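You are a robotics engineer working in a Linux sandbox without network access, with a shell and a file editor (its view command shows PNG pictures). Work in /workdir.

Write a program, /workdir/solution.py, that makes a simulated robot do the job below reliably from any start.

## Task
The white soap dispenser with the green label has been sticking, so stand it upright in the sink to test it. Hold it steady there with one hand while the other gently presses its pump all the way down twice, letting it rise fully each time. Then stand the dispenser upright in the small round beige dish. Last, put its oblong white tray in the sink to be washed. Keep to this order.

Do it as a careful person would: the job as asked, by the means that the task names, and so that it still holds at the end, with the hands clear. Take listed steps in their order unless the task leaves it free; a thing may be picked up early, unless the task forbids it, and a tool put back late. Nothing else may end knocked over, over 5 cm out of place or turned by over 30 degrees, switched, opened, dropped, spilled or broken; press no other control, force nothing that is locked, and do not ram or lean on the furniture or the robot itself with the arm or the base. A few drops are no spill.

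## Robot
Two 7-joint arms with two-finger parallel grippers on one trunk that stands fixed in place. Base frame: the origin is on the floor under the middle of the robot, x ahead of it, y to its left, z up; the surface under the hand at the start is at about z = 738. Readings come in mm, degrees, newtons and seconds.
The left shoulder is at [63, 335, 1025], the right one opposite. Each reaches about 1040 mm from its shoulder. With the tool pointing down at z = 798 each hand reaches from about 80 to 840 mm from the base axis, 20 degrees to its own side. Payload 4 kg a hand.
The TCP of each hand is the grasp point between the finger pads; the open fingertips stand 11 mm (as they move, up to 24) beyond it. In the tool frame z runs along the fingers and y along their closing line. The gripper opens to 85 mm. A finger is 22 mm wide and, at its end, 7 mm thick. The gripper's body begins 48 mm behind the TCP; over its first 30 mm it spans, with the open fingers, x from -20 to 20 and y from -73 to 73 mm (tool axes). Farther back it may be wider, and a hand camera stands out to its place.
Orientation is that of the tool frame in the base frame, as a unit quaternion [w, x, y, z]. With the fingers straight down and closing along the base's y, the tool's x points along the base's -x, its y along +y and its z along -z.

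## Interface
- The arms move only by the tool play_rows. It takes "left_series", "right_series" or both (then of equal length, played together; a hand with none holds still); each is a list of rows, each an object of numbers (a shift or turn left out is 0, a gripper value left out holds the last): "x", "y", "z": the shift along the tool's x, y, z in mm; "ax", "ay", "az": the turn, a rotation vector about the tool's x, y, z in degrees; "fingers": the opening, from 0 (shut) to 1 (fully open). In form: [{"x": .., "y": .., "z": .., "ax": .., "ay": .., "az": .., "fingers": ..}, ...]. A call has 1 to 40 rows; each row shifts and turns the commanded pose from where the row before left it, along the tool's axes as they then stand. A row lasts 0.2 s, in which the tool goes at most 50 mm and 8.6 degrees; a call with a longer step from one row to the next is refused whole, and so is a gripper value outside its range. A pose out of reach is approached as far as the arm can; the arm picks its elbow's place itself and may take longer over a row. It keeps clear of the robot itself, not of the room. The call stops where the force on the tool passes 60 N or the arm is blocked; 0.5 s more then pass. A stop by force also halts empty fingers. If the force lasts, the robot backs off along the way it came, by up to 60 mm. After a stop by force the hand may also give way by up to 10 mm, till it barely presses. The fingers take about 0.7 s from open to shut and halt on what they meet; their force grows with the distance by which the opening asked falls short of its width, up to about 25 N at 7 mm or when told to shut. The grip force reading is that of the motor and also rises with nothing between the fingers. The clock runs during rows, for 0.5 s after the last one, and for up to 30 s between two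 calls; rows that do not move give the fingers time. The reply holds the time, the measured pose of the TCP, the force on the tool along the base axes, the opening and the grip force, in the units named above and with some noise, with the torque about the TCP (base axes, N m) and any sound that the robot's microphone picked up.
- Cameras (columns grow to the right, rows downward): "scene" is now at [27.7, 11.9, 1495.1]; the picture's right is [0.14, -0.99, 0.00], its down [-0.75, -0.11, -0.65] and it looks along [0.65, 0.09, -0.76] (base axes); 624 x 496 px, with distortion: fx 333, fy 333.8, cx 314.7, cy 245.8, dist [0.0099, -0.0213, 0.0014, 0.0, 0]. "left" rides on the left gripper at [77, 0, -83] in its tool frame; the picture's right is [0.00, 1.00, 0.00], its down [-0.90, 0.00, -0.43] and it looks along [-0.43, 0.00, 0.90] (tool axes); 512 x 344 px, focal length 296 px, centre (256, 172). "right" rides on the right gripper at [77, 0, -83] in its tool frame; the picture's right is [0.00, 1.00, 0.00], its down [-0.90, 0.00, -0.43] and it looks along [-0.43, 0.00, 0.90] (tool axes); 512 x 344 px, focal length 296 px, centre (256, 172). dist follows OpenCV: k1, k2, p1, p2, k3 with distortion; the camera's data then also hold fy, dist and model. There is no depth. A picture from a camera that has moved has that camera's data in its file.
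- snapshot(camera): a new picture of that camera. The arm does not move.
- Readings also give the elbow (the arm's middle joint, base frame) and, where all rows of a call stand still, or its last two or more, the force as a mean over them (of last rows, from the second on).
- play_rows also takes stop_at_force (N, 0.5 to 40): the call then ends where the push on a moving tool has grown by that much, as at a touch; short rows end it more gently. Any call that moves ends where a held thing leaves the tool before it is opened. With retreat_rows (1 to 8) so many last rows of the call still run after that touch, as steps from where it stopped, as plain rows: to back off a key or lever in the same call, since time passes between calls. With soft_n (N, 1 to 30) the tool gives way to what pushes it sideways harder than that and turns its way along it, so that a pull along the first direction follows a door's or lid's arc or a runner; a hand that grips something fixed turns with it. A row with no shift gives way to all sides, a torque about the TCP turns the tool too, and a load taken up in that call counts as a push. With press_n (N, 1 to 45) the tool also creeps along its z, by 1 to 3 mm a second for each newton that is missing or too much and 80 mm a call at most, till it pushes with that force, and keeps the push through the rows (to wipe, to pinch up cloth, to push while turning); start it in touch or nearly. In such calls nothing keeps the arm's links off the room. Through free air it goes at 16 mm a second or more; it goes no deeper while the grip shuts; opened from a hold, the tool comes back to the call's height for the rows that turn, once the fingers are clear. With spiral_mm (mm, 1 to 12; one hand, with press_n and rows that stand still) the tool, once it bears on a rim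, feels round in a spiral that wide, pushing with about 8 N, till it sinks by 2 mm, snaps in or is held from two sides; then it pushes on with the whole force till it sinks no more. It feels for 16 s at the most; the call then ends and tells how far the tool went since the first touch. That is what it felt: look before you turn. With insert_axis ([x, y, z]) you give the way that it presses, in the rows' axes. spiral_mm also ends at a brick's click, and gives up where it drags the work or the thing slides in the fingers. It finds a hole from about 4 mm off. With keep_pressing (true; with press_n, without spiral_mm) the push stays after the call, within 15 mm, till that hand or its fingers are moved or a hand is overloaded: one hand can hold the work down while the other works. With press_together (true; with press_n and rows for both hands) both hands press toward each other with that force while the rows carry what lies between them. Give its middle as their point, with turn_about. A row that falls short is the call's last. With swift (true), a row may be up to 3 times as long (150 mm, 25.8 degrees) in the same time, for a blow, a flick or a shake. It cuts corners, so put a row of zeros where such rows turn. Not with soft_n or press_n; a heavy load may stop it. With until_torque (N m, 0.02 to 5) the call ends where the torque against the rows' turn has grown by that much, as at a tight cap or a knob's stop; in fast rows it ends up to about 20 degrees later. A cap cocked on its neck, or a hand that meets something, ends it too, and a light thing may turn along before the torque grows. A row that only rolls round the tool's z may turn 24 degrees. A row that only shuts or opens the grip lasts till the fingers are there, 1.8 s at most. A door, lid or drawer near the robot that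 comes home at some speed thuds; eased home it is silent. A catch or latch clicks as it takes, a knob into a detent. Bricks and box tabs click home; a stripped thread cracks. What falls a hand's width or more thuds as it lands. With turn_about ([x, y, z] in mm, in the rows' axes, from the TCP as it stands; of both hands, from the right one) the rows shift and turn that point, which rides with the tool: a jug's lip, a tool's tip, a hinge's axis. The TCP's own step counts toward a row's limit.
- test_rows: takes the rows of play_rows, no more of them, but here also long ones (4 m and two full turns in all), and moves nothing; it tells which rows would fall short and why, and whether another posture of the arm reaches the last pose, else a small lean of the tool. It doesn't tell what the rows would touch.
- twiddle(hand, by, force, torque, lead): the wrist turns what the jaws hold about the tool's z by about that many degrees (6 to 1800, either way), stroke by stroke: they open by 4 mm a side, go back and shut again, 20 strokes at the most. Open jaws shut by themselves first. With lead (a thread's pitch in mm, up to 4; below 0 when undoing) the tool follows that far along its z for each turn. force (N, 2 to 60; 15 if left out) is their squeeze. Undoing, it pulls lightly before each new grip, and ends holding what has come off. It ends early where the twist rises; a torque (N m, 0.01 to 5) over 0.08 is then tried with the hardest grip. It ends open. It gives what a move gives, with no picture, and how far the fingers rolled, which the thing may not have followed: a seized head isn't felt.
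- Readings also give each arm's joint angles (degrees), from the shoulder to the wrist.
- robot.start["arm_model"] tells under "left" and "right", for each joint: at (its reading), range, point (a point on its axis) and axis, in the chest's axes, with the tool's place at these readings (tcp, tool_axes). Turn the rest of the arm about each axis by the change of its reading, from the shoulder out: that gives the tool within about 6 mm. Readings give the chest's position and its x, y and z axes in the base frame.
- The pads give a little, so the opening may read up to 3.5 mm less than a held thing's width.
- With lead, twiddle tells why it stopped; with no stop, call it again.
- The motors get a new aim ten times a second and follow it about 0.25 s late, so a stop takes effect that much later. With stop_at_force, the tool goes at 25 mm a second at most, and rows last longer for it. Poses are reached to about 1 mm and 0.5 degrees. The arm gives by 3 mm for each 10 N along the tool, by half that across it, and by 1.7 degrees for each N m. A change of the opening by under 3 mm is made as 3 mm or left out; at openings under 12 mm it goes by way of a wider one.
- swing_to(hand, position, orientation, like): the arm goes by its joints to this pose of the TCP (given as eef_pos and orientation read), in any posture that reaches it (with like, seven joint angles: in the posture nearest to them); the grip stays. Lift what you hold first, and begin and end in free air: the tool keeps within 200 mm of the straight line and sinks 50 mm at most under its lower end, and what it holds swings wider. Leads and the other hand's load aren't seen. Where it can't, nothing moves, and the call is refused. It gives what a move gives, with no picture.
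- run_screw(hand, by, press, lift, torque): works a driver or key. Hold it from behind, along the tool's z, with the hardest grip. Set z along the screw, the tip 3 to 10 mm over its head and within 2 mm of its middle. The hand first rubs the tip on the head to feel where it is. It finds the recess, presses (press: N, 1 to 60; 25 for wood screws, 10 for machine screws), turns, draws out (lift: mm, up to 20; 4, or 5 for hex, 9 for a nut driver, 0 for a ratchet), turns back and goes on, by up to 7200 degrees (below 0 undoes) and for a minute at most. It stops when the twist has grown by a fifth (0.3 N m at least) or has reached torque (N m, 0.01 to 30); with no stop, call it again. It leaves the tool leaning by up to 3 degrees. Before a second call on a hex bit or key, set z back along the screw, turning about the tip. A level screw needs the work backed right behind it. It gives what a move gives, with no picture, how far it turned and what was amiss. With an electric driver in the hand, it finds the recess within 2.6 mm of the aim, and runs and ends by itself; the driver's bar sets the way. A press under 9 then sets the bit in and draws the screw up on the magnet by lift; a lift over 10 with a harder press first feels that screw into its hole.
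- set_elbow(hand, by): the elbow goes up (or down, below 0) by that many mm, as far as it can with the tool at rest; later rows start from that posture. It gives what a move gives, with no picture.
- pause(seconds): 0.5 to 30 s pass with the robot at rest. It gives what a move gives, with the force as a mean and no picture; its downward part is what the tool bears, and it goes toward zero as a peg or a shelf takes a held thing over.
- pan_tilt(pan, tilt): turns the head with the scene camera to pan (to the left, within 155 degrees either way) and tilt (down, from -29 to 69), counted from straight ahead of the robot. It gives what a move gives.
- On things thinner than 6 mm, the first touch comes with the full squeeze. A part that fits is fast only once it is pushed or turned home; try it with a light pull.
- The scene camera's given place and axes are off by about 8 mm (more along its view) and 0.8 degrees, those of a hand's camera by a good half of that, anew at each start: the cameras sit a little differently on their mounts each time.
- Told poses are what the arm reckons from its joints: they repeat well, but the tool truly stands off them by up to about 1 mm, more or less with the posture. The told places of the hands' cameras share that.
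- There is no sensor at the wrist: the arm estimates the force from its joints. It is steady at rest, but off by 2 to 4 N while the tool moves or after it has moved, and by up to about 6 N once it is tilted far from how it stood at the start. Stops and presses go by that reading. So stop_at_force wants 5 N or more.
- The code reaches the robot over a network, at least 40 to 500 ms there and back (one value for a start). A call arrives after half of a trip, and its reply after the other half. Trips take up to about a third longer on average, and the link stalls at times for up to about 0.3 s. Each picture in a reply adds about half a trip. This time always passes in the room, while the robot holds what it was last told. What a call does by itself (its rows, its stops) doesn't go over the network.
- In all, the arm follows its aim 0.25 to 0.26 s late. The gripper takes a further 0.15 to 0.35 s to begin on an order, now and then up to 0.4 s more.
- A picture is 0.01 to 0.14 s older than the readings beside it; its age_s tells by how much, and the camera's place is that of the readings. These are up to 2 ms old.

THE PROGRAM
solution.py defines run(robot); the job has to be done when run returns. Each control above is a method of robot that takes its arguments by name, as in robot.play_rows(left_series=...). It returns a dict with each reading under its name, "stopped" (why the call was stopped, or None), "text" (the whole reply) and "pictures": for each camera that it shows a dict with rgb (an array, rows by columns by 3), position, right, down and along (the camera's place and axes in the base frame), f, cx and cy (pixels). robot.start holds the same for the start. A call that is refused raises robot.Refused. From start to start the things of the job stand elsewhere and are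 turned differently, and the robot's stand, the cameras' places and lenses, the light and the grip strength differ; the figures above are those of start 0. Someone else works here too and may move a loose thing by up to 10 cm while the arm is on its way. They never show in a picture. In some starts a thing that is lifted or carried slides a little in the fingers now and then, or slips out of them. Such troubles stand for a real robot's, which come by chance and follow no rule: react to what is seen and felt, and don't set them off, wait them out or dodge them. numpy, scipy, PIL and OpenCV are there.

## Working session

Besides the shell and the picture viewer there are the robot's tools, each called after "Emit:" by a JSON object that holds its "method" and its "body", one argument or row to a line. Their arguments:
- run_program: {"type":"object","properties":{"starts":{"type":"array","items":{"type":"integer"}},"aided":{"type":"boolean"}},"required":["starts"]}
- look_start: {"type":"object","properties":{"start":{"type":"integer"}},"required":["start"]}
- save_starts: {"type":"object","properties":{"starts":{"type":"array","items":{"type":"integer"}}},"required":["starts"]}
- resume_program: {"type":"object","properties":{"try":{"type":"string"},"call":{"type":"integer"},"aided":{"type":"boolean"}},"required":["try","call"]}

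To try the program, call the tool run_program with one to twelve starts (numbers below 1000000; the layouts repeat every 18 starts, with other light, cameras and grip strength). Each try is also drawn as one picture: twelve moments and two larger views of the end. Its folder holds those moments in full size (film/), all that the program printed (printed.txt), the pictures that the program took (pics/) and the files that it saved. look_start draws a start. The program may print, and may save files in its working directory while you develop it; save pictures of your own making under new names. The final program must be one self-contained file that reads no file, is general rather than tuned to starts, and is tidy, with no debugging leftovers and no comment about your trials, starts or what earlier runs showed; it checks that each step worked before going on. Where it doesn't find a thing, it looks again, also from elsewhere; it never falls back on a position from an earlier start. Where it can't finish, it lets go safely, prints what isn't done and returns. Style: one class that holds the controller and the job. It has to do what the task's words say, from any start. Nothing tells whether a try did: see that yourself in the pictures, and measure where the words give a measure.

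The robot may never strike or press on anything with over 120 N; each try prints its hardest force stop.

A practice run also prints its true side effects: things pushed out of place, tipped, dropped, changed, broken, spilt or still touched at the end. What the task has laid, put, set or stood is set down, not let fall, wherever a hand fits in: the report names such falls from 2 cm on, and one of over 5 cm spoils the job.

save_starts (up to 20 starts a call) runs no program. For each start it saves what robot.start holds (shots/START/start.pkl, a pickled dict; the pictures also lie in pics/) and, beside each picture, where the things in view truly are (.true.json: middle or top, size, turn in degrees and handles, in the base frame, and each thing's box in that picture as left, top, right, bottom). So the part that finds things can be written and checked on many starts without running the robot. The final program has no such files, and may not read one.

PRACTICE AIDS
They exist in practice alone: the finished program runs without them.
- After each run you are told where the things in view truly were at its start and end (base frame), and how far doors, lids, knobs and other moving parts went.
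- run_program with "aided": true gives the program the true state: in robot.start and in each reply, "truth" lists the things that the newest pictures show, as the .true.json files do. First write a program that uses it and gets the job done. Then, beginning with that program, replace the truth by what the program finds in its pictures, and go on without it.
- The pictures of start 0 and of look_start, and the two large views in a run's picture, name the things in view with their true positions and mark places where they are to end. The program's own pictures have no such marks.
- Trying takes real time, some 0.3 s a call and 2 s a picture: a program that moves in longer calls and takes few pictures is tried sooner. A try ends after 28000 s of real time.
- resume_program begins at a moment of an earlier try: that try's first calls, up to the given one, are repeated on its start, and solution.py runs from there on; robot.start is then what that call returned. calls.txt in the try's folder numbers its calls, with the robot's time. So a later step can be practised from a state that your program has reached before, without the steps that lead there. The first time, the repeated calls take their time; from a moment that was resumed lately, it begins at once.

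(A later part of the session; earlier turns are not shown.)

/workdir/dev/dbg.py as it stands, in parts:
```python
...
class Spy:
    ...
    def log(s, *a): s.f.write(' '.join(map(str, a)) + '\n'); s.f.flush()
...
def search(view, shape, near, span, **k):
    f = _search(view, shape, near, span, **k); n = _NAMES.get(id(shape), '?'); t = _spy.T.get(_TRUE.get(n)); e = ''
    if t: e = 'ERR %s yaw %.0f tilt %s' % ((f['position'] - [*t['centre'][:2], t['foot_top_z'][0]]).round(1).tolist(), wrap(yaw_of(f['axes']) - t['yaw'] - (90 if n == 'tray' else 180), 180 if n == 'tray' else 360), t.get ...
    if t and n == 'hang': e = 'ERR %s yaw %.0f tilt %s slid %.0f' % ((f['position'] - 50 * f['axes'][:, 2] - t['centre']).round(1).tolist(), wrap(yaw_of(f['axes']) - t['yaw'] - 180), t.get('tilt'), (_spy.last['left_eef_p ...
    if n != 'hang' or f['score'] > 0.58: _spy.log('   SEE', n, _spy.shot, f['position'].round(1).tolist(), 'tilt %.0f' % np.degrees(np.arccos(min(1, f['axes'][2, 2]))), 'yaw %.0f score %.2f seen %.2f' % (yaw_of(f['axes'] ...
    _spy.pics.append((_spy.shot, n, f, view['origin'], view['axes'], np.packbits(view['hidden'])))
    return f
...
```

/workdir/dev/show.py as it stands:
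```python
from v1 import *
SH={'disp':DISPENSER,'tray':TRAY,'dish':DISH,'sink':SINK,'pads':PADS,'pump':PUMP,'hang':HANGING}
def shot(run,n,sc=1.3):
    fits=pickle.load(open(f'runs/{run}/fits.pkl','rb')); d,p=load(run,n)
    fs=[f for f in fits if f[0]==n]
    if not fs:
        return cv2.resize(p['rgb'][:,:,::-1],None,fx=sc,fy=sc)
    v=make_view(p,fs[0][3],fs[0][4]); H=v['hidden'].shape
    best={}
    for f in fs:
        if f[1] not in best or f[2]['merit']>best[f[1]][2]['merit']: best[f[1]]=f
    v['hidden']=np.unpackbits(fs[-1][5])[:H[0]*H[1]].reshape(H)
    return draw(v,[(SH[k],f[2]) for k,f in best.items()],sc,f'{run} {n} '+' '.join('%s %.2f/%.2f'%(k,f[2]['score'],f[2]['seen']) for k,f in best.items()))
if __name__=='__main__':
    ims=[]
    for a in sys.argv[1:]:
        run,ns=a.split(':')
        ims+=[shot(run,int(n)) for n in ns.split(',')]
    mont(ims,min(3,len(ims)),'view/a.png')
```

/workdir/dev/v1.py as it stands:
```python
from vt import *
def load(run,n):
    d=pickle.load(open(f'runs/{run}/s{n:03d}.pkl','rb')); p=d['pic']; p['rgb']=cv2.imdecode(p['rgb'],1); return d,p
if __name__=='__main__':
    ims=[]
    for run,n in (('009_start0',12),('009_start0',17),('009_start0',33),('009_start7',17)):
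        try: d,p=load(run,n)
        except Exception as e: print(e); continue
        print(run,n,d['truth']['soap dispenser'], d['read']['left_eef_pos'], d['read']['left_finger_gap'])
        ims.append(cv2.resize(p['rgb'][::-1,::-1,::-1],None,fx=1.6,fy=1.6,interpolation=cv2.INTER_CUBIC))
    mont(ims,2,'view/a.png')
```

```bash
cd /workdir; for s in 25 26; do echo == $s; awk '/INJECTED/{f=1} f' runs/026_start$s/log.txt | head -38 | tail -32 | cut -c1-190; done; echo == 18;  awk '/INJECTED/{f=1} f' runs/026_start18/log.txt | head -20 | cut -c1-190
```

```text
== 25
26 play l 7 43.2 [470.7, 2.6, 1098.9] F [-0.8, -0.9, 0.7] gap 57.7 q [35, 27, -9, 61, 8, 88, 137]  
27 snap left
   SEE disp 27 [517.6, -162.4, 738.0] tilt 0 yaw -88 score 0.48 seen 1.00 ERR [-32.4, -11.4, 11.0] yaw -26 tilt 97
   SEE hang 27 [505.8, -173.2, 762.7] tilt 90 yaw -66 score 0.84 seen 1.00 ERR [1.3, -1.5, 1.7] yaw -4 tilt 97 slid -41
28 play l 1 57.6 [470.7, 2.5, 1098.9] F [-1.0, -1.2, 0.6] gap 17.7 q [35, 27, -9, 62, 8, 88, 137]  
29 play l 6 59.4 [463.4, 2.2, 1178.5] F [-0.8, 0.6, -0.5] gap 17.7 q [37, 29, -9, 45, 8, 103, 138]  
30 play l 5 61.1 [430.2, 129.8, 1210.3] F [-1.1, 0.9, -0.6] gap 17.7 q [33, -2, -9, 86, 20, 74, 136]  
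31 swin l 0 62.0 [430.3, 129.8, 1210.2] F [-0.8, 1.4, 2.1] gap 17.7 q [33, -2, -9, 86, 20, 74, 136]  
32 swin l 0 73.3 [429.4, 130.0, 1209.6] F [0.0, -2.2, 0.5] gap 17.7 q [29, 7, 1, 71, 0, 91, -72]  
33 play l 32 80.4 [506.3, -174.4, 814.1] F [-2.4, 0.2, 1.3] gap 57.7 q [46, 54, -5, 67, 5, 48, -76]  
34 snap left
35 play l 1 81.9 [505.8, -173.6, 811.9] F [-1.0, 0.2, -0.9] gap 57.7 q [46, 54, -5, 68, 6, 47, -76]  
36 play l 12 84.9 [505.6, -174.0, 990.4] F [0.2, -2.6, 1.1] gap 57.7 q [46, 45, -5, 50, 4, 73, -75]  
37 play l 4 86.4 [505.8, -173.6, 1049.4] F [0.5, -2.4, -1.0] gap 57.7 q [47, 45, -5, 40, 4, 83, -74]  
38 play l 24 91.9 [431.0, 131.3, 1209.8] F [0.0, -0.5, 0.3] gap 57.7 q [29, 7, 2, 70, -1, 91, -71]  
##### Trying to stand the dispenser in the sink: the fallen dispenser is no longer where it was seen.
39 play l 8 94.1 [430.5, 130.0, 1209.6] F [0.4, 1.4, -0.2] gap 57.7 q [36, 10, 4, 66, 5, 96, -121]  
40 swin l 0 107.8 [430.1, 130.1, 1210.5] F [-1.3, 0.1, 0.4] gap 57.7 q [29, -2, -12, 86, 20, 74, 137]  
41 play l 7 110.1 [470.9, 2.6, 1098.7] F [-1.8, -0.6, 0.3] gap 57.7 q [36, 27, -9, 62, 8, 88, 137]  
42 snap left
   SEE disp 42 [514.3, -169.0, 737.6] tilt 0 yaw -64 score 0.52 seen 1.00 ERR [-35.7, -18.0, 10.6] yaw -2 tilt 97
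   SEE hang 42 [505.6, -172.9, 762.7] tilt 90 yaw -66 score 0.85 seen 1.00 ERR [1.1, -1.2, 1.7] yaw -4 tilt 97 slid -41
43 play l 1 121.3 [471.0, 2.8, 1098.8] F [-2.8, 0.0, 1.9] gap 17.7 q [36, 27, -9, 61, 8, 88, 137]  
44 play l 6 123.2 [464.4, 2.3, 1177.8] F [0.0, -0.5, 0.4] gap 17.7 q [37, 29, -9, 44, 8, 104, 138]  
45 play l 5 124.9 [429.8, 130.5, 1209.9] F [-0.3, -0.2, -0.2] gap 17.7 q [33, -3, -9, 87, 20, 73, 136]  
46 swin l 0 125.8 [429.8, 130.0, 1210.1] F [-0.2, 0.2, 0.1] gap 17.7 q [33, -2, -9, 86, 20, 74, 136]  
47 swin l 0 137.0 [430.5, 130.0, 1210.1] F [-0.5, -0.9, -1.8] gap 17.7 q [29, 7, 1, 70, -1, 91, -72]  
48 play l 32 144.3 [506.9, -171.1, 811.5] F [-1.3, -1.7, 1.7] gap 57.7 q [46, 54, -5, 67, 6, 47, -77]  
49 snap left
50 play l 1 145.7 [505.9, -173.6, 813.0] F [-1.7, -2.0, 1.0] gap 57.7 q [46, 53, -5, 68, 6, 47, -77]  
51 play l 12 148.7 [506.0, -172.9, 989.4] F [-0.8, -1.3, 0.4] gap 57.7 q [46, 45, -5, 51, 4, 73, -74]  
52 play l 5 150.4 [505.4, -173.2, 1050.1] F [-1.2, -2.1, 0.7] gap 57.7 q [47, 45, -5, 40, 4, 83, -75]  
== 26
26 play l 8 42.7 [571.6, 10.3, 1129.9] F [-1.3, 1.3, 0.2] gap 58.0 q [42, 18, -7, 86, 46, 52, 109]  
27 snap left
   SEE disp 27 [786.5, -190.5, 923.0] tilt 0 yaw -38 score 0.47 seen 1.00 ERR [288.5, -77.5, 188.0] yaw 55 tilt 90
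28 play l 5 52.9 [571.3, 101.3, 1151.5] F [-1.3, 1.6, 0.7] gap 58.0 q [20, 7, -15, 97, 31, 38, 138]  
29 snap left
   SEE disp 29 [794.8, -199.2, 923.6] tilt 0 yaw -50 score 0.48 seen 1.00 ERR [296.8, -86.2, 188.6] yaw 43 tilt 90
30 play l 8 61.8 [499.6, -7.7, 1099.4] F [-2.0, 1.4, 2.2] gap 58.0 q [30, 33, -20, 53, 14, 92, 135]  
31 snap left
   SEE disp 31 [535.4, -117.1, 738.4] tilt 0 yaw 101 score 0.55 seen 1.00 ERR [37.4, -4.1, 3.4] yaw -166 tilt 90
   SEE hang 31 [446.7, -109.7, 763.5] tilt 90 yaw -93 score 0.79 seen 0.73 ERR [-1.4, 0.5, 1.5] yaw -0 tilt 90 slid -47
32 play l 1 75.6 [499.5, -7.7, 1099.5] F [-2.0, 1.4, 2.3] gap 17.9 q [30, 33, -20, 53, 14, 92, 135]  
33 play l 6 77.5 [492.9, -8.8, 1179.1] F [-0.1, 0.3, 0.1] gap 17.9 q [34, 36, -19, 34, 15, 109, 137]  
34 play l 6 79.5 [430.4, 130.9, 1209.9] F [-1.5, -0.6, 0.6] gap 17.9 q [23, -2, -18, 86, 19, 74, 137]  
35 swin l 0 80.8 [430.2, 130.6, 1209.1] F [-2.2, 0.2, 0.9] gap 17.9 q [23, -2, -18, 86, 19, 74, 137]  
36 swin l 0 90.8 [430.0, 130.1, 1209.4] F [-2.0, 0.9, 1.4] gap 17.9 q [27, 7, -1, 71, 0, 90, -45]  
37 play l 29 97.2 [448.4, -108.0, 814.4] F [2.4, 2.0, 6.5] gap 58.0 q [44, 44, -7, 88, 7, 37, -50]  
38 snap left
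   SEE hang 38 [448.2, -110.2, 762.2] tilt 90 yaw -93 score 0.77 seen 0.70 ERR [0.2, 0.1, 0.2] yaw -0 tilt 90 slid -0
39 play l 14 99.1 [449.7, -109.0, 810.3] F [-2.6, 2.0, 1.3] gap 58.0 q [43, 45, -7, 88, 7, 36, -50]  3 (left hand): the force on the tool changed by as much 
40 play l 1 100.8 [449.3, -109.3, 811.3] F [-2.9, 1.5, 0.8] gap 0.0 q [44, 44, -7, 88, 7, 36, -50]  
41 play l 1 102.5 [449.3, -109.3, 811.3] F [-3.0, 1.5, 0.8] gap 58.4 q [44, 44, -7, 88, 7, 36, -50]  
42 play l 1 103.3 [450.3, -108.8, 812.9] F [2.4, 0.7, -1.6] gap 58.4 q [44, 44, -7, 88, 7, 36, -50]  
43 play l 12 106.4 [441.9, -110.7, 991.2] F [-1.6, 0.2, -0.5] gap 58.4 q [45, 32, -8, 76, 5, 61, -49]  
44 play l 4 107.9 [446.7, -110.0, 1050.1] F [-2.4, 0.7, 0.6] gap 58.4 q [44, 30, -8, 67, 4, 71, -48]  
45 play l 20 112.5 [430.2, 130.3, 1210.9] F [-0.9, 0.1, -0.3] gap 58.4 q [28, 7, 0, 70, 0, 91, -44]  
##### Trying to stand the dispenser in the sink: the fingers did not close on the dispenser's collar.
46 play l 11 115.4 [431.0, 129.6, 1209.5] F [-1.4, -0.2, 2.0] gap 58.4 q [36, 10, 5, 67, 4, 95, -120]  
47 swin l 0 129.2 [430.0, 129.8, 1209.9] F [-1.2, -0.1, -0.5] gap 58.4 q [30, -2, -12, 86, 20, 74, 136]  
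48 play l 8 131.4 [499.4, -8.6, 1098.8] F [-1.4, 1.1, 2.7] gap 58.4 q [35, 32, -9, 53, 8, 91, 139]  
49 snap left
   SEE disp 49 [537.4, -124.9, 737.9] tilt 0 yaw -62 score 0.54 seen 1.00 ERR [39.4, -11.9, 2.9] yaw 31 tilt 90
   SEE hang 49 [446.9, -110.1, 763.1] tilt 90 yaw 87 score 0.81 seen 0.74 ERR [-1.2, 0.3, 1.1] yaw -180 tilt 90 slid -47
== 18
##### INJECTED 1 0.57 [590.7, 5.5, 978.1]
##### Trying to press the pump twice: the dispenser slipped out of the fingers.
76 play l 1 114.0 [590.7, 5.5, 978.1] F [4.8, -2.2, -1.9] gap 58.0 q [28, 34, -29, 112, 110, 54, -47]  
77 play l 5 115.6 [592.9, -25.0, 1033.4] F [4.0, -0.4, -3.6] gap 58.0 q [30, 31, -31, 104, 99, 53, -34]  
78 play l 14 119.4 [428.8, 130.1, 1208.5] F [3.2, -1.1, -2.1] gap 58.0 q [-39, 17, -105, 86, 43, 84, 117]  
79 swin l 0 124.4 [429.6, 130.3, 1210.2] F [3.1, -0.8, -2.2] gap 58.0 q [34, -2, -8, 86, 20, 74, 136]  
80 play l 8 126.6 [474.0, -1.2, 1099.5] F [1.3, 0.3, -0.2] gap 58.0 q [35, 28, -10, 60, 8, 89, 136]  
81 snap left
   SEE disp 81 [602.5, -3.5, 738.2] tilt 0 yaw 154 score 0.90 seen 1.00 ERR [0.5, -0.5, 0.2] yaw 1 tilt 0
82 play l 13 129.8 [511.2, -37.5, 1054.6] F [-4.7, 9.4, 4.3] gap 58.0 q [52, 39, 1, 54, 24, 89, 102]  
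##### Trying to press the pump twice: the left hand fell short of its goal.
83 play l 1 131.2 [511.1, -37.6, 1054.7] F [-5.7, 8.9, 3.4] gap 18.0 q [52, 39, 1, 54, 24, 89, 102]  
84 play l 6 132.0 [509.6, -38.4, 1057.3] F [-2.7, 9.9, -0.9] gap 18.0 q [52, 39, 1, 53, 24, 90, 102]  
##### Trying to press the pump twice: the left hand fell short of its goal.
85 play l 1 132.8 [509.8, -38.3, 1057.8] F [-3.4, 9.5, -1.1] gap 18.0 q [53, 39, 1, 53, 24, 90, 102]  
86 play l 6 133.6 [509.8, -38.3, 1057.7] F [-3.4, 9.4, -1.1] gap 18.0 q [52, 39, 1, 53, 24, 90, 102]  
##### Trying to press the pump twice: the left hand fell short of its goal.
87 play l 1 134.4 [509.8, -38.3, 1057.7] F [-3.4, 9.5, -1.1] gap 18.0 q [52, 39, 1, 53, 24, 90, 102]  
88 play l 6 135.2 [509.8, -38.3, 1057.7] F [-3.3, 9.5, -1.1] gap 18.0 q [52, 39, 1, 53, 24, 90, 102]  
##### Trying to press the pump twice: the left hand fell short of its goal.
```

```bash
cd /workdir; echo == 21; sed -n '/^1[7-9] /,/^72 /p' runs/026_start21/log.txt | cut -c1-170 | grep -v "snap left"; python3 dev/show.py 026_start25:27,34 026_start22:76
```

```text
== 21
17 play l 6 27.6 [799.0, 76.2, 1092.6] F [3.0, 1.0, -1.4] gap 30.3 q [30, 35, 3, 77, 65, 24, 101]  
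   SEE hang 18 [800.4, 76.3, 1090.2] tilt 2 yaw 87 score 0.91 seen 0.37 ERR [-1.1, 0.2, 0.2] yaw -3 tilt 1 slid 2
   SEE hang 18 [806.5, 73.5, 1089.5] tilt 16 yaw 56 score 0.65 seen 0.36 ERR [-6.1, 2.1, 1.3] yaw -34 tilt 1 slid 1
19 play l 19 34.6 [654.1, -52.5, 910.1] F [1.3, 3.0, -0.6] gap 29.9 q [22, 45, -22, 107, 148, 36, 34]  
   SEE hang 20 [657.1, -52.4, 884.1] tilt 13 yaw 57 score 0.86 seen 0.40 ERR [-0.3, -0.1, 0.4] yaw -1 tilt 13 slid 25
   SEE hang 20 [657.0, -52.3, 884.1] tilt 13 yaw 57 score 0.87 seen 0.40 ERR [-0.5, 0.0, 0.4] yaw -1 tilt 13 slid 25
21 play l 12 40.0 [654.0, -52.4, 885.7] F [1.7, 3.8, 1.4] gap 29.9 q [22, 48, -23, 107, 150, 40, 32]  12 (left hand): the force on the tool changed by as muc 
22 play l 7 42.3 [633.7, -42.4, 886.0] F [4.0, 1.0, 4.6] gap 29.9 q [21, 48, -24, 112, 152, 45, 30]  
23 play l 1 44.6 [633.7, -42.2, 885.4] F [1.4, 0.6, -1.7] gap 42.2 q [21, 48, -24, 112, 152, 45, 30]  
24 play l 5 46.6 [638.3, -22.1, 851.3] F [1.9, 1.3, 1.1] gap 42.2 q [18, 52, -24, 113, 158, 48, 28]  
25 play l 1 48.1 [638.4, -22.2, 851.7] F [2.1, 1.6, 1.1] gap 58.1 q [19, 52, -24, 113, 157, 47, 28]  
26 play l 5 49.9 [606.7, -5.2, 877.8] F [2.4, 0.7, -0.6] gap 58.1 q [18, 47, -26, 120, 157, 51, 26]  
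   SEE disp 27 [635.3, -21.3, 738.5] tilt 0 yaw 58 score 0.85 seen 0.72 ERR [1.3, -0.3, 0.5] yaw 7 tilt 0
28 play l 3 52.7 [596.3, -18.0, 878.6] F [2.8, 1.5, 1.3] gap 58.1 q [37, 47, -18, 112, 121, 56, 30]  
   SEE disp 29 [634.4, -20.5, 738.8] tilt 0 yaw 50 score 0.79 seen 0.76 ERR [0.4, 0.5, 0.8] yaw -1 tilt 0
30 play l 5 55.8 [635.0, -20.3, 856.5] F [2.6, 0.6, 0.6] gap 58.1 q [35, 51, -17, 106, 124, 54, 32]  
31 play l 1 58.0 [634.2, -20.4, 856.2] F [2.8, 0.8, 1.1] gap 30.3 q [35, 51, -17, 106, 124, 54, 32]  
32 play l 6 60.1 [634.1, -20.6, 906.8] F [2.7, 1.4, -2.4] gap 29.9 q [35, 45, -17, 106, 118, 50, 39]  
   SEE hang 33 [634.8, -19.8, 884.2] tilt 2 yaw 57 score 0.75 seen 0.45 ERR [1.2, 0.3, 0.2] yaw 6 tilt 2 slid 23
   SEE hang 33 [634.8, -19.8, 884.5] tilt 2 yaw 53 score 0.79 seen 0.43 ERR [0.4, 0.5, 0.5] yaw 2 tilt 2 slid 22
   SEE hang 33 [643.1, -20.4, 884.0] tilt 15 yaw 43 score 0.67 seen 0.41 ERR [-4.5, 2.2, 1.8] yaw -8 tilt 2 slid 20
34 play l 13 65.8 [634.9, -20.6, 879.5] F [3.0, 0.7, 0.4] gap 29.9 q [35, 48, -17, 106, 122, 52, 34]  13 (left hand): the force on the tool changed by as muc 
35 play l 1 67.3 [634.8, -20.7, 879.4] F [1.3, 1.0, 0.4] gap 42.2 q [35, 48, -17, 106, 122, 52, 34]  
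36 play l 3 68.8 [634.0, -20.6, 856.9] F [1.4, 1.4, 3.0] gap 42.2 q [36, 51, -16, 106, 124, 54, 32]  
37 play l 1 70.3 [633.9, -20.4, 856.7] F [1.6, 2.7, 2.3] gap 58.1 q [35, 51, -17, 106, 125, 53, 31]  
38 play l 5 72.2 [596.1, -17.1, 878.2] F [2.9, 1.4, 1.0] gap 58.1 q [38, 47, -18, 112, 121, 56, 31]  
   SEE disp 39 [634.8, -16.2, 738.9] tilt 0 yaw 48 score 0.78 seen 0.75 ERR [-0.2, 0.8, 0.9] yaw -3 tilt 0
##### Trying to press the pump twice: the dispenser slid down in the fingers.
40 play l 1 74.3 [596.2, -12.2, 879.7] F [1.3, 1.7, 0.8] gap 58.1 q [37, 46, -18, 112, 122, 56, 30]  
   SEE disp 41 [635.3, -16.4, 738.9] tilt 0 yaw 49 score 0.78 seen 0.76 ERR [0.3, 0.6, 0.9] yaw -2 tilt 0
42 play l 5 77.3 [635.9, -15.9, 856.4] F [1.4, 1.0, 0.0] gap 58.1 q [35, 51, -16, 106, 125, 53, 31]  
43 play l 1 79.5 [635.5, -16.1, 856.8] F [1.4, 1.0, 0.7] gap 30.3 q [35, 51, -16, 106, 125, 53, 31]  
44 play l 6 81.6 [635.1, -16.6, 906.3] F [1.4, 0.9, -2.5] gap 29.9 q [35, 45, -16, 106, 119, 50, 38]  
   SEE hang 45 [634.6, -16.1, 888.1] tilt 1 yaw 51 score 0.81 seen 0.41 ERR [0.0, 0.3, 0.1] yaw -0 tilt 1 slid 18
   SEE hang 45 [641.1, -16.5, 887.4] tilt 12 yaw 39 score 0.63 seen 0.42 ERR [-4.2, 1.2, 0.5] yaw -12 tilt 1 slid 17
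46 play l 14 87.4 [636.4, -17.2, 875.3] F [1.6, 1.3, 1.9] gap 29.9 q [35, 49, -16, 106, 123, 52, 34]  13 (left hand): the force on the tool changed by as muc 
47 play l 1 88.9 [635.6, -17.0, 875.3] F [1.6, 1.1, 1.1] gap 42.2 q [35, 49, -16, 106, 123, 52, 33]  
48 play l 3 90.5 [636.6, -17.1, 857.1] F [2.3, 1.5, 3.3] gap 42.2 q [35, 51, -16, 106, 125, 53, 31]  
49 play l 1 92.0 [636.6, -17.0, 856.4] F [2.1, 1.6, 2.8] gap 58.1 q [35, 51, -16, 106, 125, 53, 31]  
50 play l 5 93.8 [597.5, -13.4, 879.6] F [2.6, -1.0, 2.5] gap 58.1 q [38, 47, -17, 112, 122, 55, 30]  
   SEE disp 51 [636.4, -18.4, 738.9] tilt 0 yaw 49 score 0.79 seen 0.76 ERR [-0.6, 0.6, 0.9] yaw -2 tilt 0
##### Trying to press the pump twice: the dispenser slid down in the fingers.
52 play l 1 96.0 [597.2, -14.3, 878.4] F [3.4, 2.0, 1.8] gap 58.1 q [37, 46, -17, 112, 122, 55, 30]  
   SEE disp 53 [635.7, -18.4, 738.8] tilt 0 yaw 49 score 0.80 seen 0.76 ERR [-1.3, 0.6, 0.8] yaw -2 tilt 0
54 play l 5 98.8 [636.3, -18.4, 856.9] F [0.8, 1.8, 1.4] gap 58.1 q [36, 51, -16, 106, 124, 53, 31]  
55 play l 1 100.8 [636.3, -18.1, 857.3] F [1.0, 1.7, 1.4] gap 30.3 q [36, 51, -16, 106, 124, 53, 31]  
56 play l 6 102.8 [636.8, -18.2, 907.4] F [2.0, 1.8, -1.5] gap 31.6 q [36, 45, -16, 106, 118, 49, 38]  
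   SEE hang 57 [639.4, -17.0, 878.6] tilt 6 yaw 44 score 0.82 seen 0.47 ERR [0.6, 0.2, -0.1] yaw 0 tilt 6 slid 29
   SEE hang 57 [639.7, -17.0, 878.6] tilt 6 yaw 45 score 0.82 seen 0.47 ERR [1.0, 0.1, -0.1] yaw 1 tilt 6 slid 29
   SEE hang 57 [644.3, -17.4, 878.0] tilt 14 yaw 34 score 0.71 seen 0.41 ERR [-4.5, 0.8, 0.6] yaw -10 tilt 6 slid 27
58 play l 10 108.0 [637.3, -18.1, 885.5] F [1.2, 2.1, 1.5] gap 29.9 q [36, 48, -16, 106, 122, 52, 34]  10 (left hand): the force on the tool changed by as muc 
59 play l 1 109.1 [632.7, -18.0, 885.3] F [3.3, 1.9, -1.6] gap 29.9 q [36, 47, -16, 107, 122, 51, 34]  
60 play l 1 110.6 [632.9, -18.0, 885.7] F [2.9, 2.9, 0.3] gap 42.2 q [36, 47, -16, 107, 122, 51, 34]  
61 play l 5 112.5 [634.7, -2.7, 855.9] F [2.1, 1.0, 1.8] gap 42.2 q [34, 50, -16, 109, 127, 53, 29]  
62 play l 1 114.0 [634.7, -2.9, 856.8] F [2.0, 1.0, 1.8] gap 58.1 q [34, 50, -16, 109, 127, 53, 29]  
63 play l 5 115.9 [595.7, 1.4, 878.8] F [2.1, 3.5, 1.1] gap 58.1 q [36, 46, -17, 115, 124, 56, 28]  
   SEE disp 64 [631.0, -5.5, 738.6] tilt 0 yaw 40 score 0.75 seen 0.74 ERR [-1.0, 0.5, 0.6] yaw -2 tilt 0
##### Trying to press the pump twice: the dispenser slid down in the fingers.
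65 play l 1 118.1 [593.3, -2.0, 878.6] F [3.4, 2.9, 1.1] gap 58.1 q [37, 46, -17, 114, 124, 56, 28]  
   SEE disp 66 [631.9, -5.6, 738.8] tilt 0 yaw 41 score 0.75 seen 0.75 ERR [-0.1, 0.4, 0.8] yaw -1 tilt 0
67 play l 5 121.1 [631.3, -5.7, 856.9] F [1.9, 1.1, 1.3] gap 58.1 q [35, 50, -16, 109, 127, 53, 29]  
68 play l 1 122.8 [631.4, -5.4, 856.8] F [3.3, -0.1, 0.3] gap 29.9 q [35, 50, -16, 109, 127, 53, 29]  
69 play l 6 125.0 [631.0, -5.5, 906.7] F [1.1, 1.0, -2.5] gap 29.9 q [35, 44, -16, 108, 121, 49, 36]  
   SEE hang 70 [631.2, -5.4, 906.7] tilt 1 yaw 41 score 0.84 seen 0.37 ERR [1.2, 0.2, -0.2] yaw -1 tilt 0 slid -0
71 play l 21 131.8 [654.2, -51.2, 911.0] F [1.0, 1.0, -0.4] gap 29.9 q [16, 47, -31, 107, 145, 41, 42]  Traceback (most recent call last):
  File "/workdir/dev/show.py", line 18, in <module>
    ims+=[shot(run,int(n)) for n in ns.split(',')]
          ~~~~^^^^^^^^^^^^
  File "/workdir/dev/show.py", line 4, in shot
    fits=pickle.load(open(f'runs/{run}/fits.pkl','rb')); d,p=load(run,n)
                                                             ~~~~^^^^^^^
  File "/workdir/dev/v1.py", line 3, in load
    d=pickle.load(open(f'runs/{run}/s{n:03d}.pkl','rb')); p=d['pic']; p['rgb']=cv2.imdecode(p['rgb'],1); return d,p
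                  ~~~~^^^^^^^^^^^^^^^^^^^^^^^^^^^^^^^^^
FileNotFoundError: [Errno 2] No such file or directory: 'runs/026_start22/s076.pkl'
```

```bash
cd /workdir; echo == 22; sed -n '/^38 /,/^86 /p' runs/026_start22/log.txt | cut -c1-170 | grep -v "snap left"
```

```text
== 22
   SEE hang 38 [608.5, 89.2, 762.6] tilt 90 yaw 171 score 0.79 seen 0.61 ERR [0.5, 1.9, 0.6] yaw -0 tilt 90 slid -2
39 play l 14 97.5 [608.6, 89.2, 765.7] F [-0.7, -1.5, 0.5] gap 58.3 q [24, 50, 1, 87, -1, 31, 77]  
40 play l 1 99.6 [608.8, 89.0, 766.5] F [-1.1, -1.1, 1.8] gap 29.9 q [23, 49, 0, 88, -1, 31, 77]  
41 play l 4 101.1 [608.5, 88.0, 813.4] F [-1.9, 0.4, -2.4] gap 29.9 q [25, 45, 2, 86, -2, 37, 77]  
42 play l 12 104.3 [609.2, 88.8, 990.3] F [0.1, -0.2, -2.6] gap 29.9 q [24, 34, 1, 72, -1, 63, 76]  
43 play l 4 105.8 [609.3, 88.3, 1050.7] F [0.2, 0.7, -2.3] gap 29.9 q [25, 32, 2, 63, -2, 73, 77]  
44 play l 17 110.0 [429.9, 128.7, 1208.6] F [-0.7, 1.4, -2.3] gap 29.9 q [27, 7, -1, 71, 0, 90, 75]  
45 swin l 0 114.0 [429.6, 129.8, 1210.6] F [-0.4, 0.5, -3.6] gap 29.9 q [31, -2, -11, 86, 20, 74, 136]  
46 play l 23 120.1 [606.1, -49.1, 908.8] F [0.0, -0.4, -3.5] gap 29.9 q [29, 41, -16, 115, 150, 40, 25]  
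   SEE hang 47 [608.3, -50.2, 907.3] tilt 3 yaw 66 score 0.92 seen 0.33 ERR [-0.4, 1.0, 1.4] yaw -8 tilt 2 slid 2
48 play l 21 126.5 [605.8, -49.0, 860.5] F [-0.5, -0.2, -2.8] gap 29.9 q [30, 48, -16, 115, 154, 47, 21]  20 (left hand): the force on the tool changed by as muc 
49 play l 1 128.0 [605.6, -49.3, 860.7] F [-0.6, 0.1, -1.3] gap 42.9 q [30, 48, -16, 115, 154, 47, 21]  
50 play l 1 129.0 [605.7, -48.1, 855.7] F [-1.5, 1.1, -1.9] gap 42.3 q [29, 49, -16, 115, 155, 47, 21]  
51 play l 1 130.4 [605.7, -48.3, 855.8] F [-0.5, 0.3, -2.2] gap 58.3 q [29, 49, -16, 115, 155, 47, 21]  
52 play l 5 132.2 [570.6, -31.9, 878.0] F [-0.5, -0.8, -2.2] gap 58.3 q [30, 44, -17, 122, 153, 50, 20]  
   SEE disp 53 [610.5, -50.0, 740.1] tilt 0 yaw 76 score 0.83 seen 0.77 ERR [-0.5, 1.0, 2.1] yaw 2 tilt 0
54 play l 6 135.1 [511.4, -3.4, 957.3] F [-1.8, -0.4, -0.4] gap 58.3 q [32, 28, -19, 131, 144, 45, 23]  
   SEE disp 55 [612.2, -50.2, 739.3] tilt 0 yaw 69 score 0.90 seen 0.67 ERR [1.2, 0.8, 1.3] yaw -5 tilt 0
56 play l 4 137.6 [557.9, -24.9, 912.9] F [-2.4, -2.2, -1.9] gap 58.3 q [29, 38, -18, 125, 151, 48, 22]  
   SEE disp 57 [611.4, -49.9, 740.2] tilt 0 yaw 71 score 0.90 seen 0.69 ERR [0.4, 1.1, 2.2] yaw -3 tilt 0
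58 play l 2 139.7 [576.5, -32.9, 880.3] F [-1.9, -0.9, -2.8] gap 58.3 q [29, 44, -18, 121, 152, 49, 22]  
   SEE disp 59 [610.2, -49.7, 740.4] tilt 0 yaw 75 score 0.84 seen 0.74 ERR [-0.8, 1.3, 2.4] yaw 1 tilt 0
60 play l 5 142.3 [609.8, -49.7, 857.5] F [-1.9, -1.7, -1.9] gap 58.3 q [29, 49, -16, 114, 154, 46, 22]  
61 play l 1 144.4 [609.6, -49.7, 858.2] F [-1.2, -1.1, -2.0] gap 29.9 q [29, 49, -16, 114, 154, 47, 22]  
62 play l 6 146.3 [609.6, -49.3, 908.3] F [-1.5, -0.5, -4.0] gap 29.9 q [29, 41, -16, 114, 150, 40, 25]  
   SEE hang 63 [611.1, -50.1, 908.5] tilt 1 yaw 65 score 0.89 seen 0.32 ERR [0.1, 1.6, 1.5] yaw -8 tilt 0 slid -0
   SEE hang 63 [612.8, -48.8, 907.4] tilt 16 yaw 112 score 0.71 seen 0.30 ERR [-11.7, 3.0, 2.2] yaw 39 tilt 0 slid 0
64 play l 3 149.2 [607.9, -49.6, 910.4] F [-0.9, -0.2, -2.3] gap 29.9 q [30, 41, -16, 114, 150, 40, 25]  
   SEE hang 65 [608.8, -50.2, 910.2] tilt 1 yaw 71 score 0.90 seen 0.33 ERR [-0.6, 1.3, 1.2] yaw -2 tilt 0 slid 0
   SEE hang 65 [611.1, -50.9, 910.9] tilt 6 yaw 95 score 0.67 seen 0.31 ERR [-3.3, 0.8, 2.2] yaw 22 tilt 0 slid -1
66 play l 22 155.9 [609.1, -49.7, 858.0] F [-1.2, -0.6, -1.5] gap 29.9 q [29, 49, -17, 115, 155, 48, 22]  22 (left hand): the force on the tool changed by as muc 
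67 play l 1 157.3 [609.2, -49.8, 858.2] F [-1.0, -0.6, -1.2] gap 42.3 q [29, 49, -17, 114, 154, 48, 22]  
68 play l 1 158.3 [609.0, -49.6, 856.1] F [-0.9, -0.4, -1.1] gap 42.3 q [28, 49, -17, 115, 155, 48, 22]  
69 play l 1 159.7 [608.9, -49.7, 856.1] F [-0.9, -0.4, -1.1] gap 58.3 q [29, 49, -17, 115, 155, 48, 22]  
70 play l 5 161.4 [573.9, -33.1, 878.4] F [0.4, -0.8, -1.5] gap 58.3 q [29, 44, -18, 122, 153, 51, 21]  
   SEE disp 71 [609.6, -50.2, 740.1] tilt 0 yaw 75 score 0.84 seen 0.74 ERR [0.6, 0.8, 2.1] yaw 2 tilt 0
72 play l 4 164.0 [570.3, -51.2, 880.1] F [0.1, -0.3, 0.2] gap 58.3 q [48, 49, -16, 102, 103, 61, 37]  
   SEE disp 73 [610.5, -49.5, 740.7] tilt 0 yaw 74 score 0.81 seen 0.76 ERR [1.5, 1.5, 2.7] yaw 1 tilt 0
74 play l 5 166.6 [610.4, -50.6, 858.2] F [-0.6, 1.0, -0.4] gap 58.3 q [45, 53, -14, 98, 106, 58, 37]  
75 play l 1 168.7 [610.7, -50.7, 858.4] F [-0.7, 0.1, 0.3] gap 30.4 q [45, 53, -14, 99, 107, 57, 36]  
76 play r 22 173.8 [533.3, -128.6, 1099.7] F [2.6, -2.6, -1.3] gap 0.0 q [33, 29, 20, 59, -9, 94, -7]  
77 play r 12 177.0 [609.3, -50.0, 961.5] F [2.0, -0.7, 0.4] gap 0.0 q [34, 47, 17, 52, -12, 83, -10]  
78 snap right
   SEE pump 78 [607.8, -52.2, 738.0] tilt 0 yaw 73 score 0.65 seen 0.72 ERR [-2.2, -1.2, 0.0] yaw 0 tilt 0
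79 play r 10 180.5 [532.0, -128.9, 1100.0] F [2.3, 0.7, -0.8] gap 0.0 q [33, 28, 19, 60, -9, 93, -6]  
80 play r 22 185.6 [379.9, -280.0, 1220.7] F [3.1, 0.5, 0.2] gap 0.0 q [8, 3, -1, 71, 0, 106, 161]  
##### Trying to press the pump twice: the pump's head was not seen.
81 play r 22 190.8 [532.9, -128.7, 1099.4] F [2.1, 0.3, 0.5] gap 0.0 q [32, 29, 17, 59, -8, 93, -8]  
82 play r 12 194.0 [611.6, -50.6, 961.8] F [0.9, -1.9, 1.9] gap 0.0 q [34, 47, 17, 52, -12, 83, -10]  
83 snap right
   SEE pump 83 [610.7, -51.5, 738.0] tilt 0 yaw 72 score 0.76 seen 0.73 ERR [0.7, -0.5, -0.0] yaw -1 tilt 0
84 play r 5 196.4 [611.4, -50.8, 929.8] F [2.4, -1.4, -1.1] gap 0.0 q [34, 48, 17, 56, -13, 78, -10]  
85 play r 2 197.6 [611.8, -50.9, 926.7] F [0.4, -0.2, 0.8] gap 0.0 q [34, 48, 17, 56, -13, 77, -10]  
86 play r 2 199.0 [611.9, -50.6, 925.3] F [0.9, 0.1, 4.6] gap 0.0 q [34, 48, 17, 56, -13, 77, -10]  
```

```bash
cd /workdir; python3 - <<'E'
import glob,re,numpy as np,collections
S=collections.defaultdict(list)
for f in sorted(glob.glob('runs/0[12][0-9]_start*/log.txt')):
    if int(f[5:8])<15: continue
    for l in open(f):
        m=re.match(r'\s+SEE (\w+) (\d+) .*score ([\d.]+) seen ([\d.]+) ?(ERR \[(.*?)\])?',l)
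        if m:
            e=np.linalg.norm([float(x) for x in m[6].split(',')][:2]) if m[6] else 0
            S[m[1]].append((float(m[3]),float(m[4]),e,f[5:-8],m[2]))
for k,v in S.items():
    good=sorted(x for x in v if x[2]<(25 if k=='dish' else 6)); bad=sorted((x for x in v if x[2]>=25),reverse=True)
    print(k,len(good),'low good',[(x[0],x[1],x[3][:3]+x[3][9:],x[4]) for x in good[:7]]); print('    pct',np.percentile([x[0] for x in good],[1,5,25,50]).round(2),' high bad',[(x[0],x[1],x[3][:3]+x[3][9:],x[4]) for x in bad[:5]])
E
python3 dev/show.py 026_start25:27,34 026_start22:78
```

```text
pads 94 low good [(0.89, 1.0, '01520', '2'), (0.9, 1.0, '01512', '1'), (0.9, 1.0, '01736', '1'), (0.9, 1.0, '01736', '2'), (0.9, 1.0, '01743', '1'), (0.9, 1.0, '02043', '1'), (0.9, 1.0, '02243', '1')]
    pct [0.9  0.9  0.92 0.93]  high bad []
sink 46 low good [(0.7, 0.99, '01740', '3'), (0.7, 0.99, '02040', '3'), (0.71, 0.87, '02624', '3'), (0.72, 1.0, '01517', '3'), (0.72, 1.0, '01744', '3'), (0.72, 1.0, '02044', '3'), (0.72, 1.0, '02244', '3')]
    pct [0.7  0.71 0.73 0.74]  high bad []
dish 155 low good [(0.79, 0.13, '0229', '85'), (0.82, 0.63, '0169', '72'), (0.83, 0.54, '0209', '99'), (0.83, 0.6, '0229', '80'), (0.85, 0.12, '0209', '104'), (0.85, 0.47, '0165', '75'), (0.85, 0.73, '0155', '92')]
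    pct [0.83 0.86 0.9  0.94]  high bad [(0.95, 1.0, '02624', '3')]
disp 445 low good [(0.62, 0.33, '01520', '75'), (0.64, 0.34, '01520', '18'), (0.66, 0.77, '0209', '26'), (0.66, 0.77, '0209', '26'), (0.67, 0.76, '0209', '36'), (0.67, 0.76, '0209', '36'), (0.69, 0.75, '0209', '46')]
    pct [0.67 0.77 0.84 0.89]  high bad [(0.61, 1.0, '02619', '31'), (0.6, 1.0, '02626', '86'), (0.59, 1.0, '02621', '151'), (0.58, 1.0, '02626', '104'), (0.58, 0.84, '02342', '7')]
pump 128 low good [(0.65, 0.72, '02622', '78'), (0.68, 0.55, '02044', '46'), (0.72, 0.65, '02043', '31'), (0.73, 0.61, '02043', '47'), (0.73, 0.64, '01512', '51'), (0.74, 0.53, '02040', '69'), (0.74, 0.59, '02043', '64')]
    pct [0.69 0.74 0.8  0.84]  high bad []
tray 143 low good [(0.85, 1.0, '02243', '106'), (0.88, 0.61, '02243', '96'), (0.88, 0.69, '02043', '92'), (0.88, 0.7, '01743', '87'), (0.89, 0.6, '01512', '96'), (0.89, 0.61, '01743', '89'), (0.89, 0.62, '01510', '91')]
    pct [0.88 0.89 0.93 0.95]  high bad []
hang 231 low good [(0.61, 0.35, '02625', '18'), (0.63, 0.42, '02621', '45'), (0.65, 0.41, '02624', '18'), (0.67, 0.31, '02622', '65'), (0.67, 0.41, '02621', '33'), (0.71, 0.41, '02621', '57'), (0.72, 0.58, '02619', '56')]
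    pct [0.66 0.76 0.84 0.88]  high bad [(0.66, 1.0, '02619', '29'), (0.64, 1.0, '02624', '29'), (0.62, 1.0, '02624', '27'), (0.61, 1.0, '02619', '27'), (0.6, 1.0, '02621', '157')]
```

View /workdir/view/a.png

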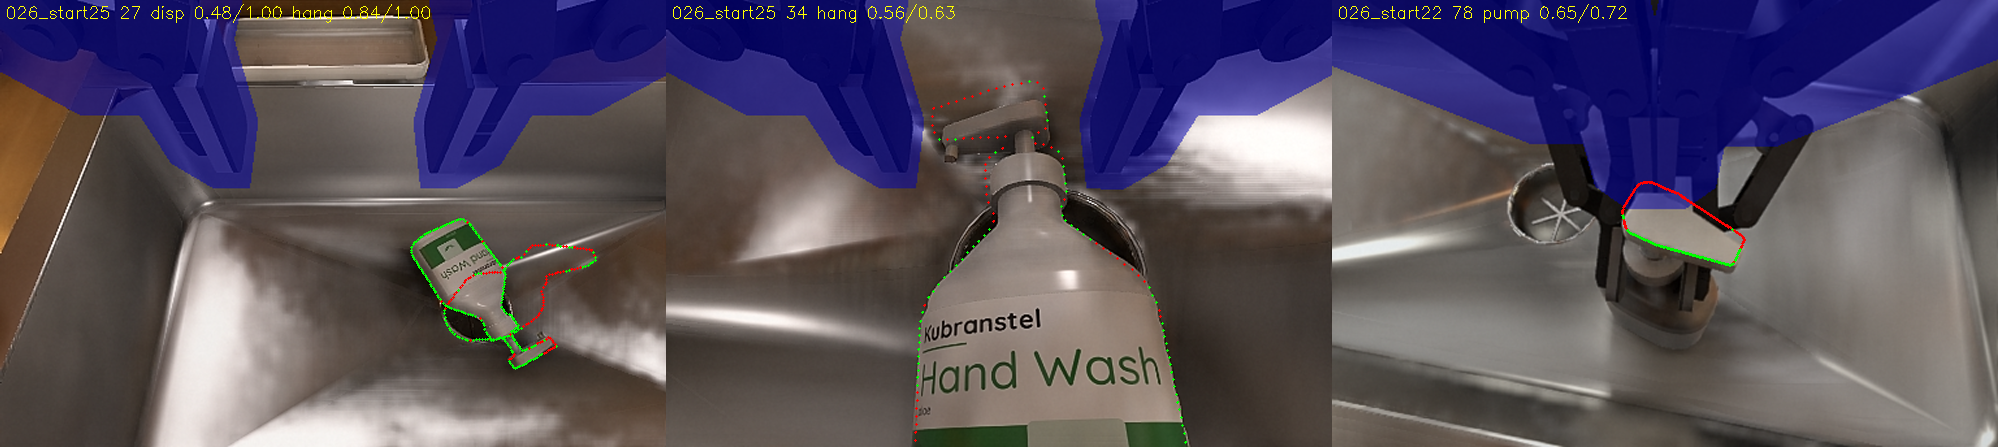

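```bash
cd /workdir; python3 - <<'E'
import glob,re,ast
for f in sorted(glob.glob('runs/022_start*/log.txt')):
    for l in open(f):
        m=re.search(r' l .* q (\[.*?\])',l)
        if m:
            q=ast.literal_eval(m[1])
            if q[3]<32 or abs(q[5])>111 or abs(q[6])>168 or abs(q[4])>168 or q[5]<0: print(f[9:-8],l[:150].rstrip())
E
echo; awk '/SEE tray/{f=1} f' runs/022_start44/log.txt | cut -c1-150 | grep -v snap | head -30
```

```text
start44 118 play l 6 190.0 [524.8, -16.6, 1119.7] F [-0.2, 0.4, 0.1] gap 17.6 q [47, 49, 20, 19, 0, 118, -124]
start9 19 play l 19 34.6 [665.0, -47.9, 909.4] F [-1.2, 1.2, -1.7] gap 30.2 q [71, 56, 58, 108, 33, -37, 111]
start9 21 play l 21 40.8 [665.0, -48.1, 857.5] F [-2.0, 0.3, 0.1] gap 30.2 q [71, 64, 58, 108, 25, -42, 112]  20 (left hand): the force on the tool changed b
start9 22 play l 1 42.4 [665.0, -48.2, 857.6] F [-1.5, 0.8, 0.4] gap 41.8 q [71, 64, 58, 108, 25, -42, 112]
start9 23 play l 1 43.5 [664.8, -47.0, 855.4] F [0.0, 1.7, 2.7] gap 41.8 q [70, 64, 58, 108, 25, -42, 112]
start9 24 play l 1 45.0 [664.8, -47.1, 855.5] F [0.0, 1.7, 2.7] gap 58.7 q [70, 64, 58, 108, 25, -42, 112]
start9 25 play l 5 46.8 [629.5, -31.8, 878.4] F [-1.1, 0.8, 1.9] gap 58.7 q [74, 60, 60, 116, 25, -44, 114]
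start9 27 play l 3 49.4 [626.7, -44.7, 879.2] F [0.2, 0.7, 0.9] gap 58.7 q [86, 64, 62, 105, 19, -10, 98]
start9 29 play l 5 52.4 [665.1, -47.1, 857.3] F [-1.5, -0.5, 2.1] gap 58.7 q [80, 68, 60, 99, 19, -10, 98]
start9 30 play l 1 54.1 [664.0, -48.0, 857.7] F [-2.5, -1.1, 2.7] gap 30.2 q [81, 68, 60, 99, 19, -10, 97]
start9 50 paus l 0 89.4 [664.3, -47.7, 857.8] F [-2.3, -1.1, 2.2] gap 30.2 q [81, 68, 60, 99, 19, -10, 97]
start9 68 paus l 0 115.6 [664.3, -47.7, 857.8] F [0.2, 1.5, 1.7] gap 30.2 q [81, 68, 60, 99, 19, -10, 97]
start9 72 play l 1 126.5 [664.4, -47.7, 857.8] F [-0.5, 1.0, 1.8] gap 58.3 q [80, 68, 60, 99, 19, -9, 98]
start9 73 play l 3 128.2 [630.5, -30.5, 879.2] F [0.4, 1.2, 1.9] gap 58.3 q [74, 60, 60, 116, 26, -44, 114]
start9 75 play l 5 131.1 [664.6, -47.9, 857.7] F [-0.6, 0.5, 1.9] gap 58.3 q [70, 64, 58, 108, 25, -42, 112]
start9 76 play l 1 133.3 [664.4, -47.6, 857.8] F [-1.4, 1.5, 2.2] gap 30.2 q [70, 64, 58, 108, 25, -42, 112]
start9 77 play l 6 135.3 [664.2, -47.6, 907.7] F [0.0, 1.9, -1.2] gap 30.2 q [71, 57, 58, 108, 32, -37, 111]
start9 112 play l 6 226.0 [552.8, 4.9, 1118.9] F [1.3, -0.3, 0.1] gap 18.0 q [44, 50, 20, 17, 0, 117, -120]

   SEE tray 102 [793.7, -44.9, 917.0] tilt 0 yaw 85 score 0.95 seen 0.86 ERR [-0.3, -0.9, -2.0] yaw -0 tilt 0
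103 play l 6 162.3 [710.5, -27.3, 1028.1] F [0.4, -0.3, 1.0] gap 70.4 q [39, 47, 23, 46, -14, 66, -107]  
   SEE tray 104 [792.8, -43.6, 918.5] tilt 0 yaw 85 score 0.97 seen 0.75 ERR [-1.2, 0.4, -0.5] yaw -0 tilt 0
105 play l 3 163.9 [732.0, -33.3, 978.2] F [-0.8, 1.6, 2.6] gap 70.4 q [38, 51, 22, 46, -15, 61, -107]  
   SEE tray 106 [792.8, -43.4, 918.7] tilt 0 yaw 85 score 0.98 seen 0.63 ERR [-1.2, 0.6, -0.3] yaw -0 tilt 0
107 play l 3 166.1 [735.6, -34.0, 968.2] F [-1.7, 0.8, -0.2] gap 18.3 q [38, 52, 23, 46, -15, 60, -107]  
108 play l 9 168.5 [746.0, -37.6, 947.5] F [0.1, -0.2, 4.6] gap 18.3 q [38, 55, 22, 44, -16, 60, -107]  
109 play l 1 169.7 [745.4, -37.4, 948.1] F [-0.6, 0.7, 2.6] gap 4.1 q [38, 55, 22, 44, -16, 60, -107]  
110 play l 5 171.3 [746.1, -36.4, 985.8] F [-2.1, -0.7, -3.7] gap 4.1 q [37, 54, 22, 38, -15, 66, -107]  
111 play l 21 176.1 [516.3, -13.1, 807.1] F [-1.2, -0.2, 0.2] gap 4.1 q [48, 45, 18, 89, -20, 40, -111]  
112 play l 16 179.8 [515.8, -12.9, 768.9] F [-0.7, 2.9, 2.9] gap 4.1 q [47, 48, 16, 90, -21, 35, -110]  16 (left hand): the force on the tool changed 
113 play l 1 181.0 [515.7, -12.9, 768.9] F [-0.1, 1.2, -0.2] gap 18.1 q [47, 48, 16, 90, -21, 35, -109]  
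114 play l 6 182.8 [505.7, -5.2, 847.5] F [0.8, 0.8, -1.5] gap 18.1 q [49, 40, 20, 90, -18, 44, -112]  
115 play l 6 184.8 [530.6, 1.6, 1050.4] F [0.3, 1.1, 2.5] gap 70.0 q [53, 44, 29, 44, -5, 98, -121]  
   SEE tray 116 [555.3, -15.7, 737.0] tilt 0 yaw 90 score 0.95 seen 1.00 ERR [-1.7, -0.7, -1.0] yaw 1 tilt 0
117 play l 1 188.1 [530.7, 1.5, 1050.3] F [0.2, 1.0, 2.5] gap 17.6 q [53, 44, 29, 44, -5, 99, -121]  
118 play l 6 190.0 [524.8, -16.6, 1119.7] F [-0.2, 0.4, 0.1] gap 17.6 q [47, 49, 20, 19, 0, 118, -124]  
119 play l 7 192.2 [429.5, 130.1, 1210.4] F [0.1, -0.8, 0.4] gap 17.6 q [48, 9, 20, 67, 2, 95, -118]  
120 swin l 0 205.7 [429.8, 129.6, 1210.2] F [1.5, 2.0, -0.4] gap 17.6 q [42, -3, -1, 87, 21, 74, 135]  
##### The job is done.
```

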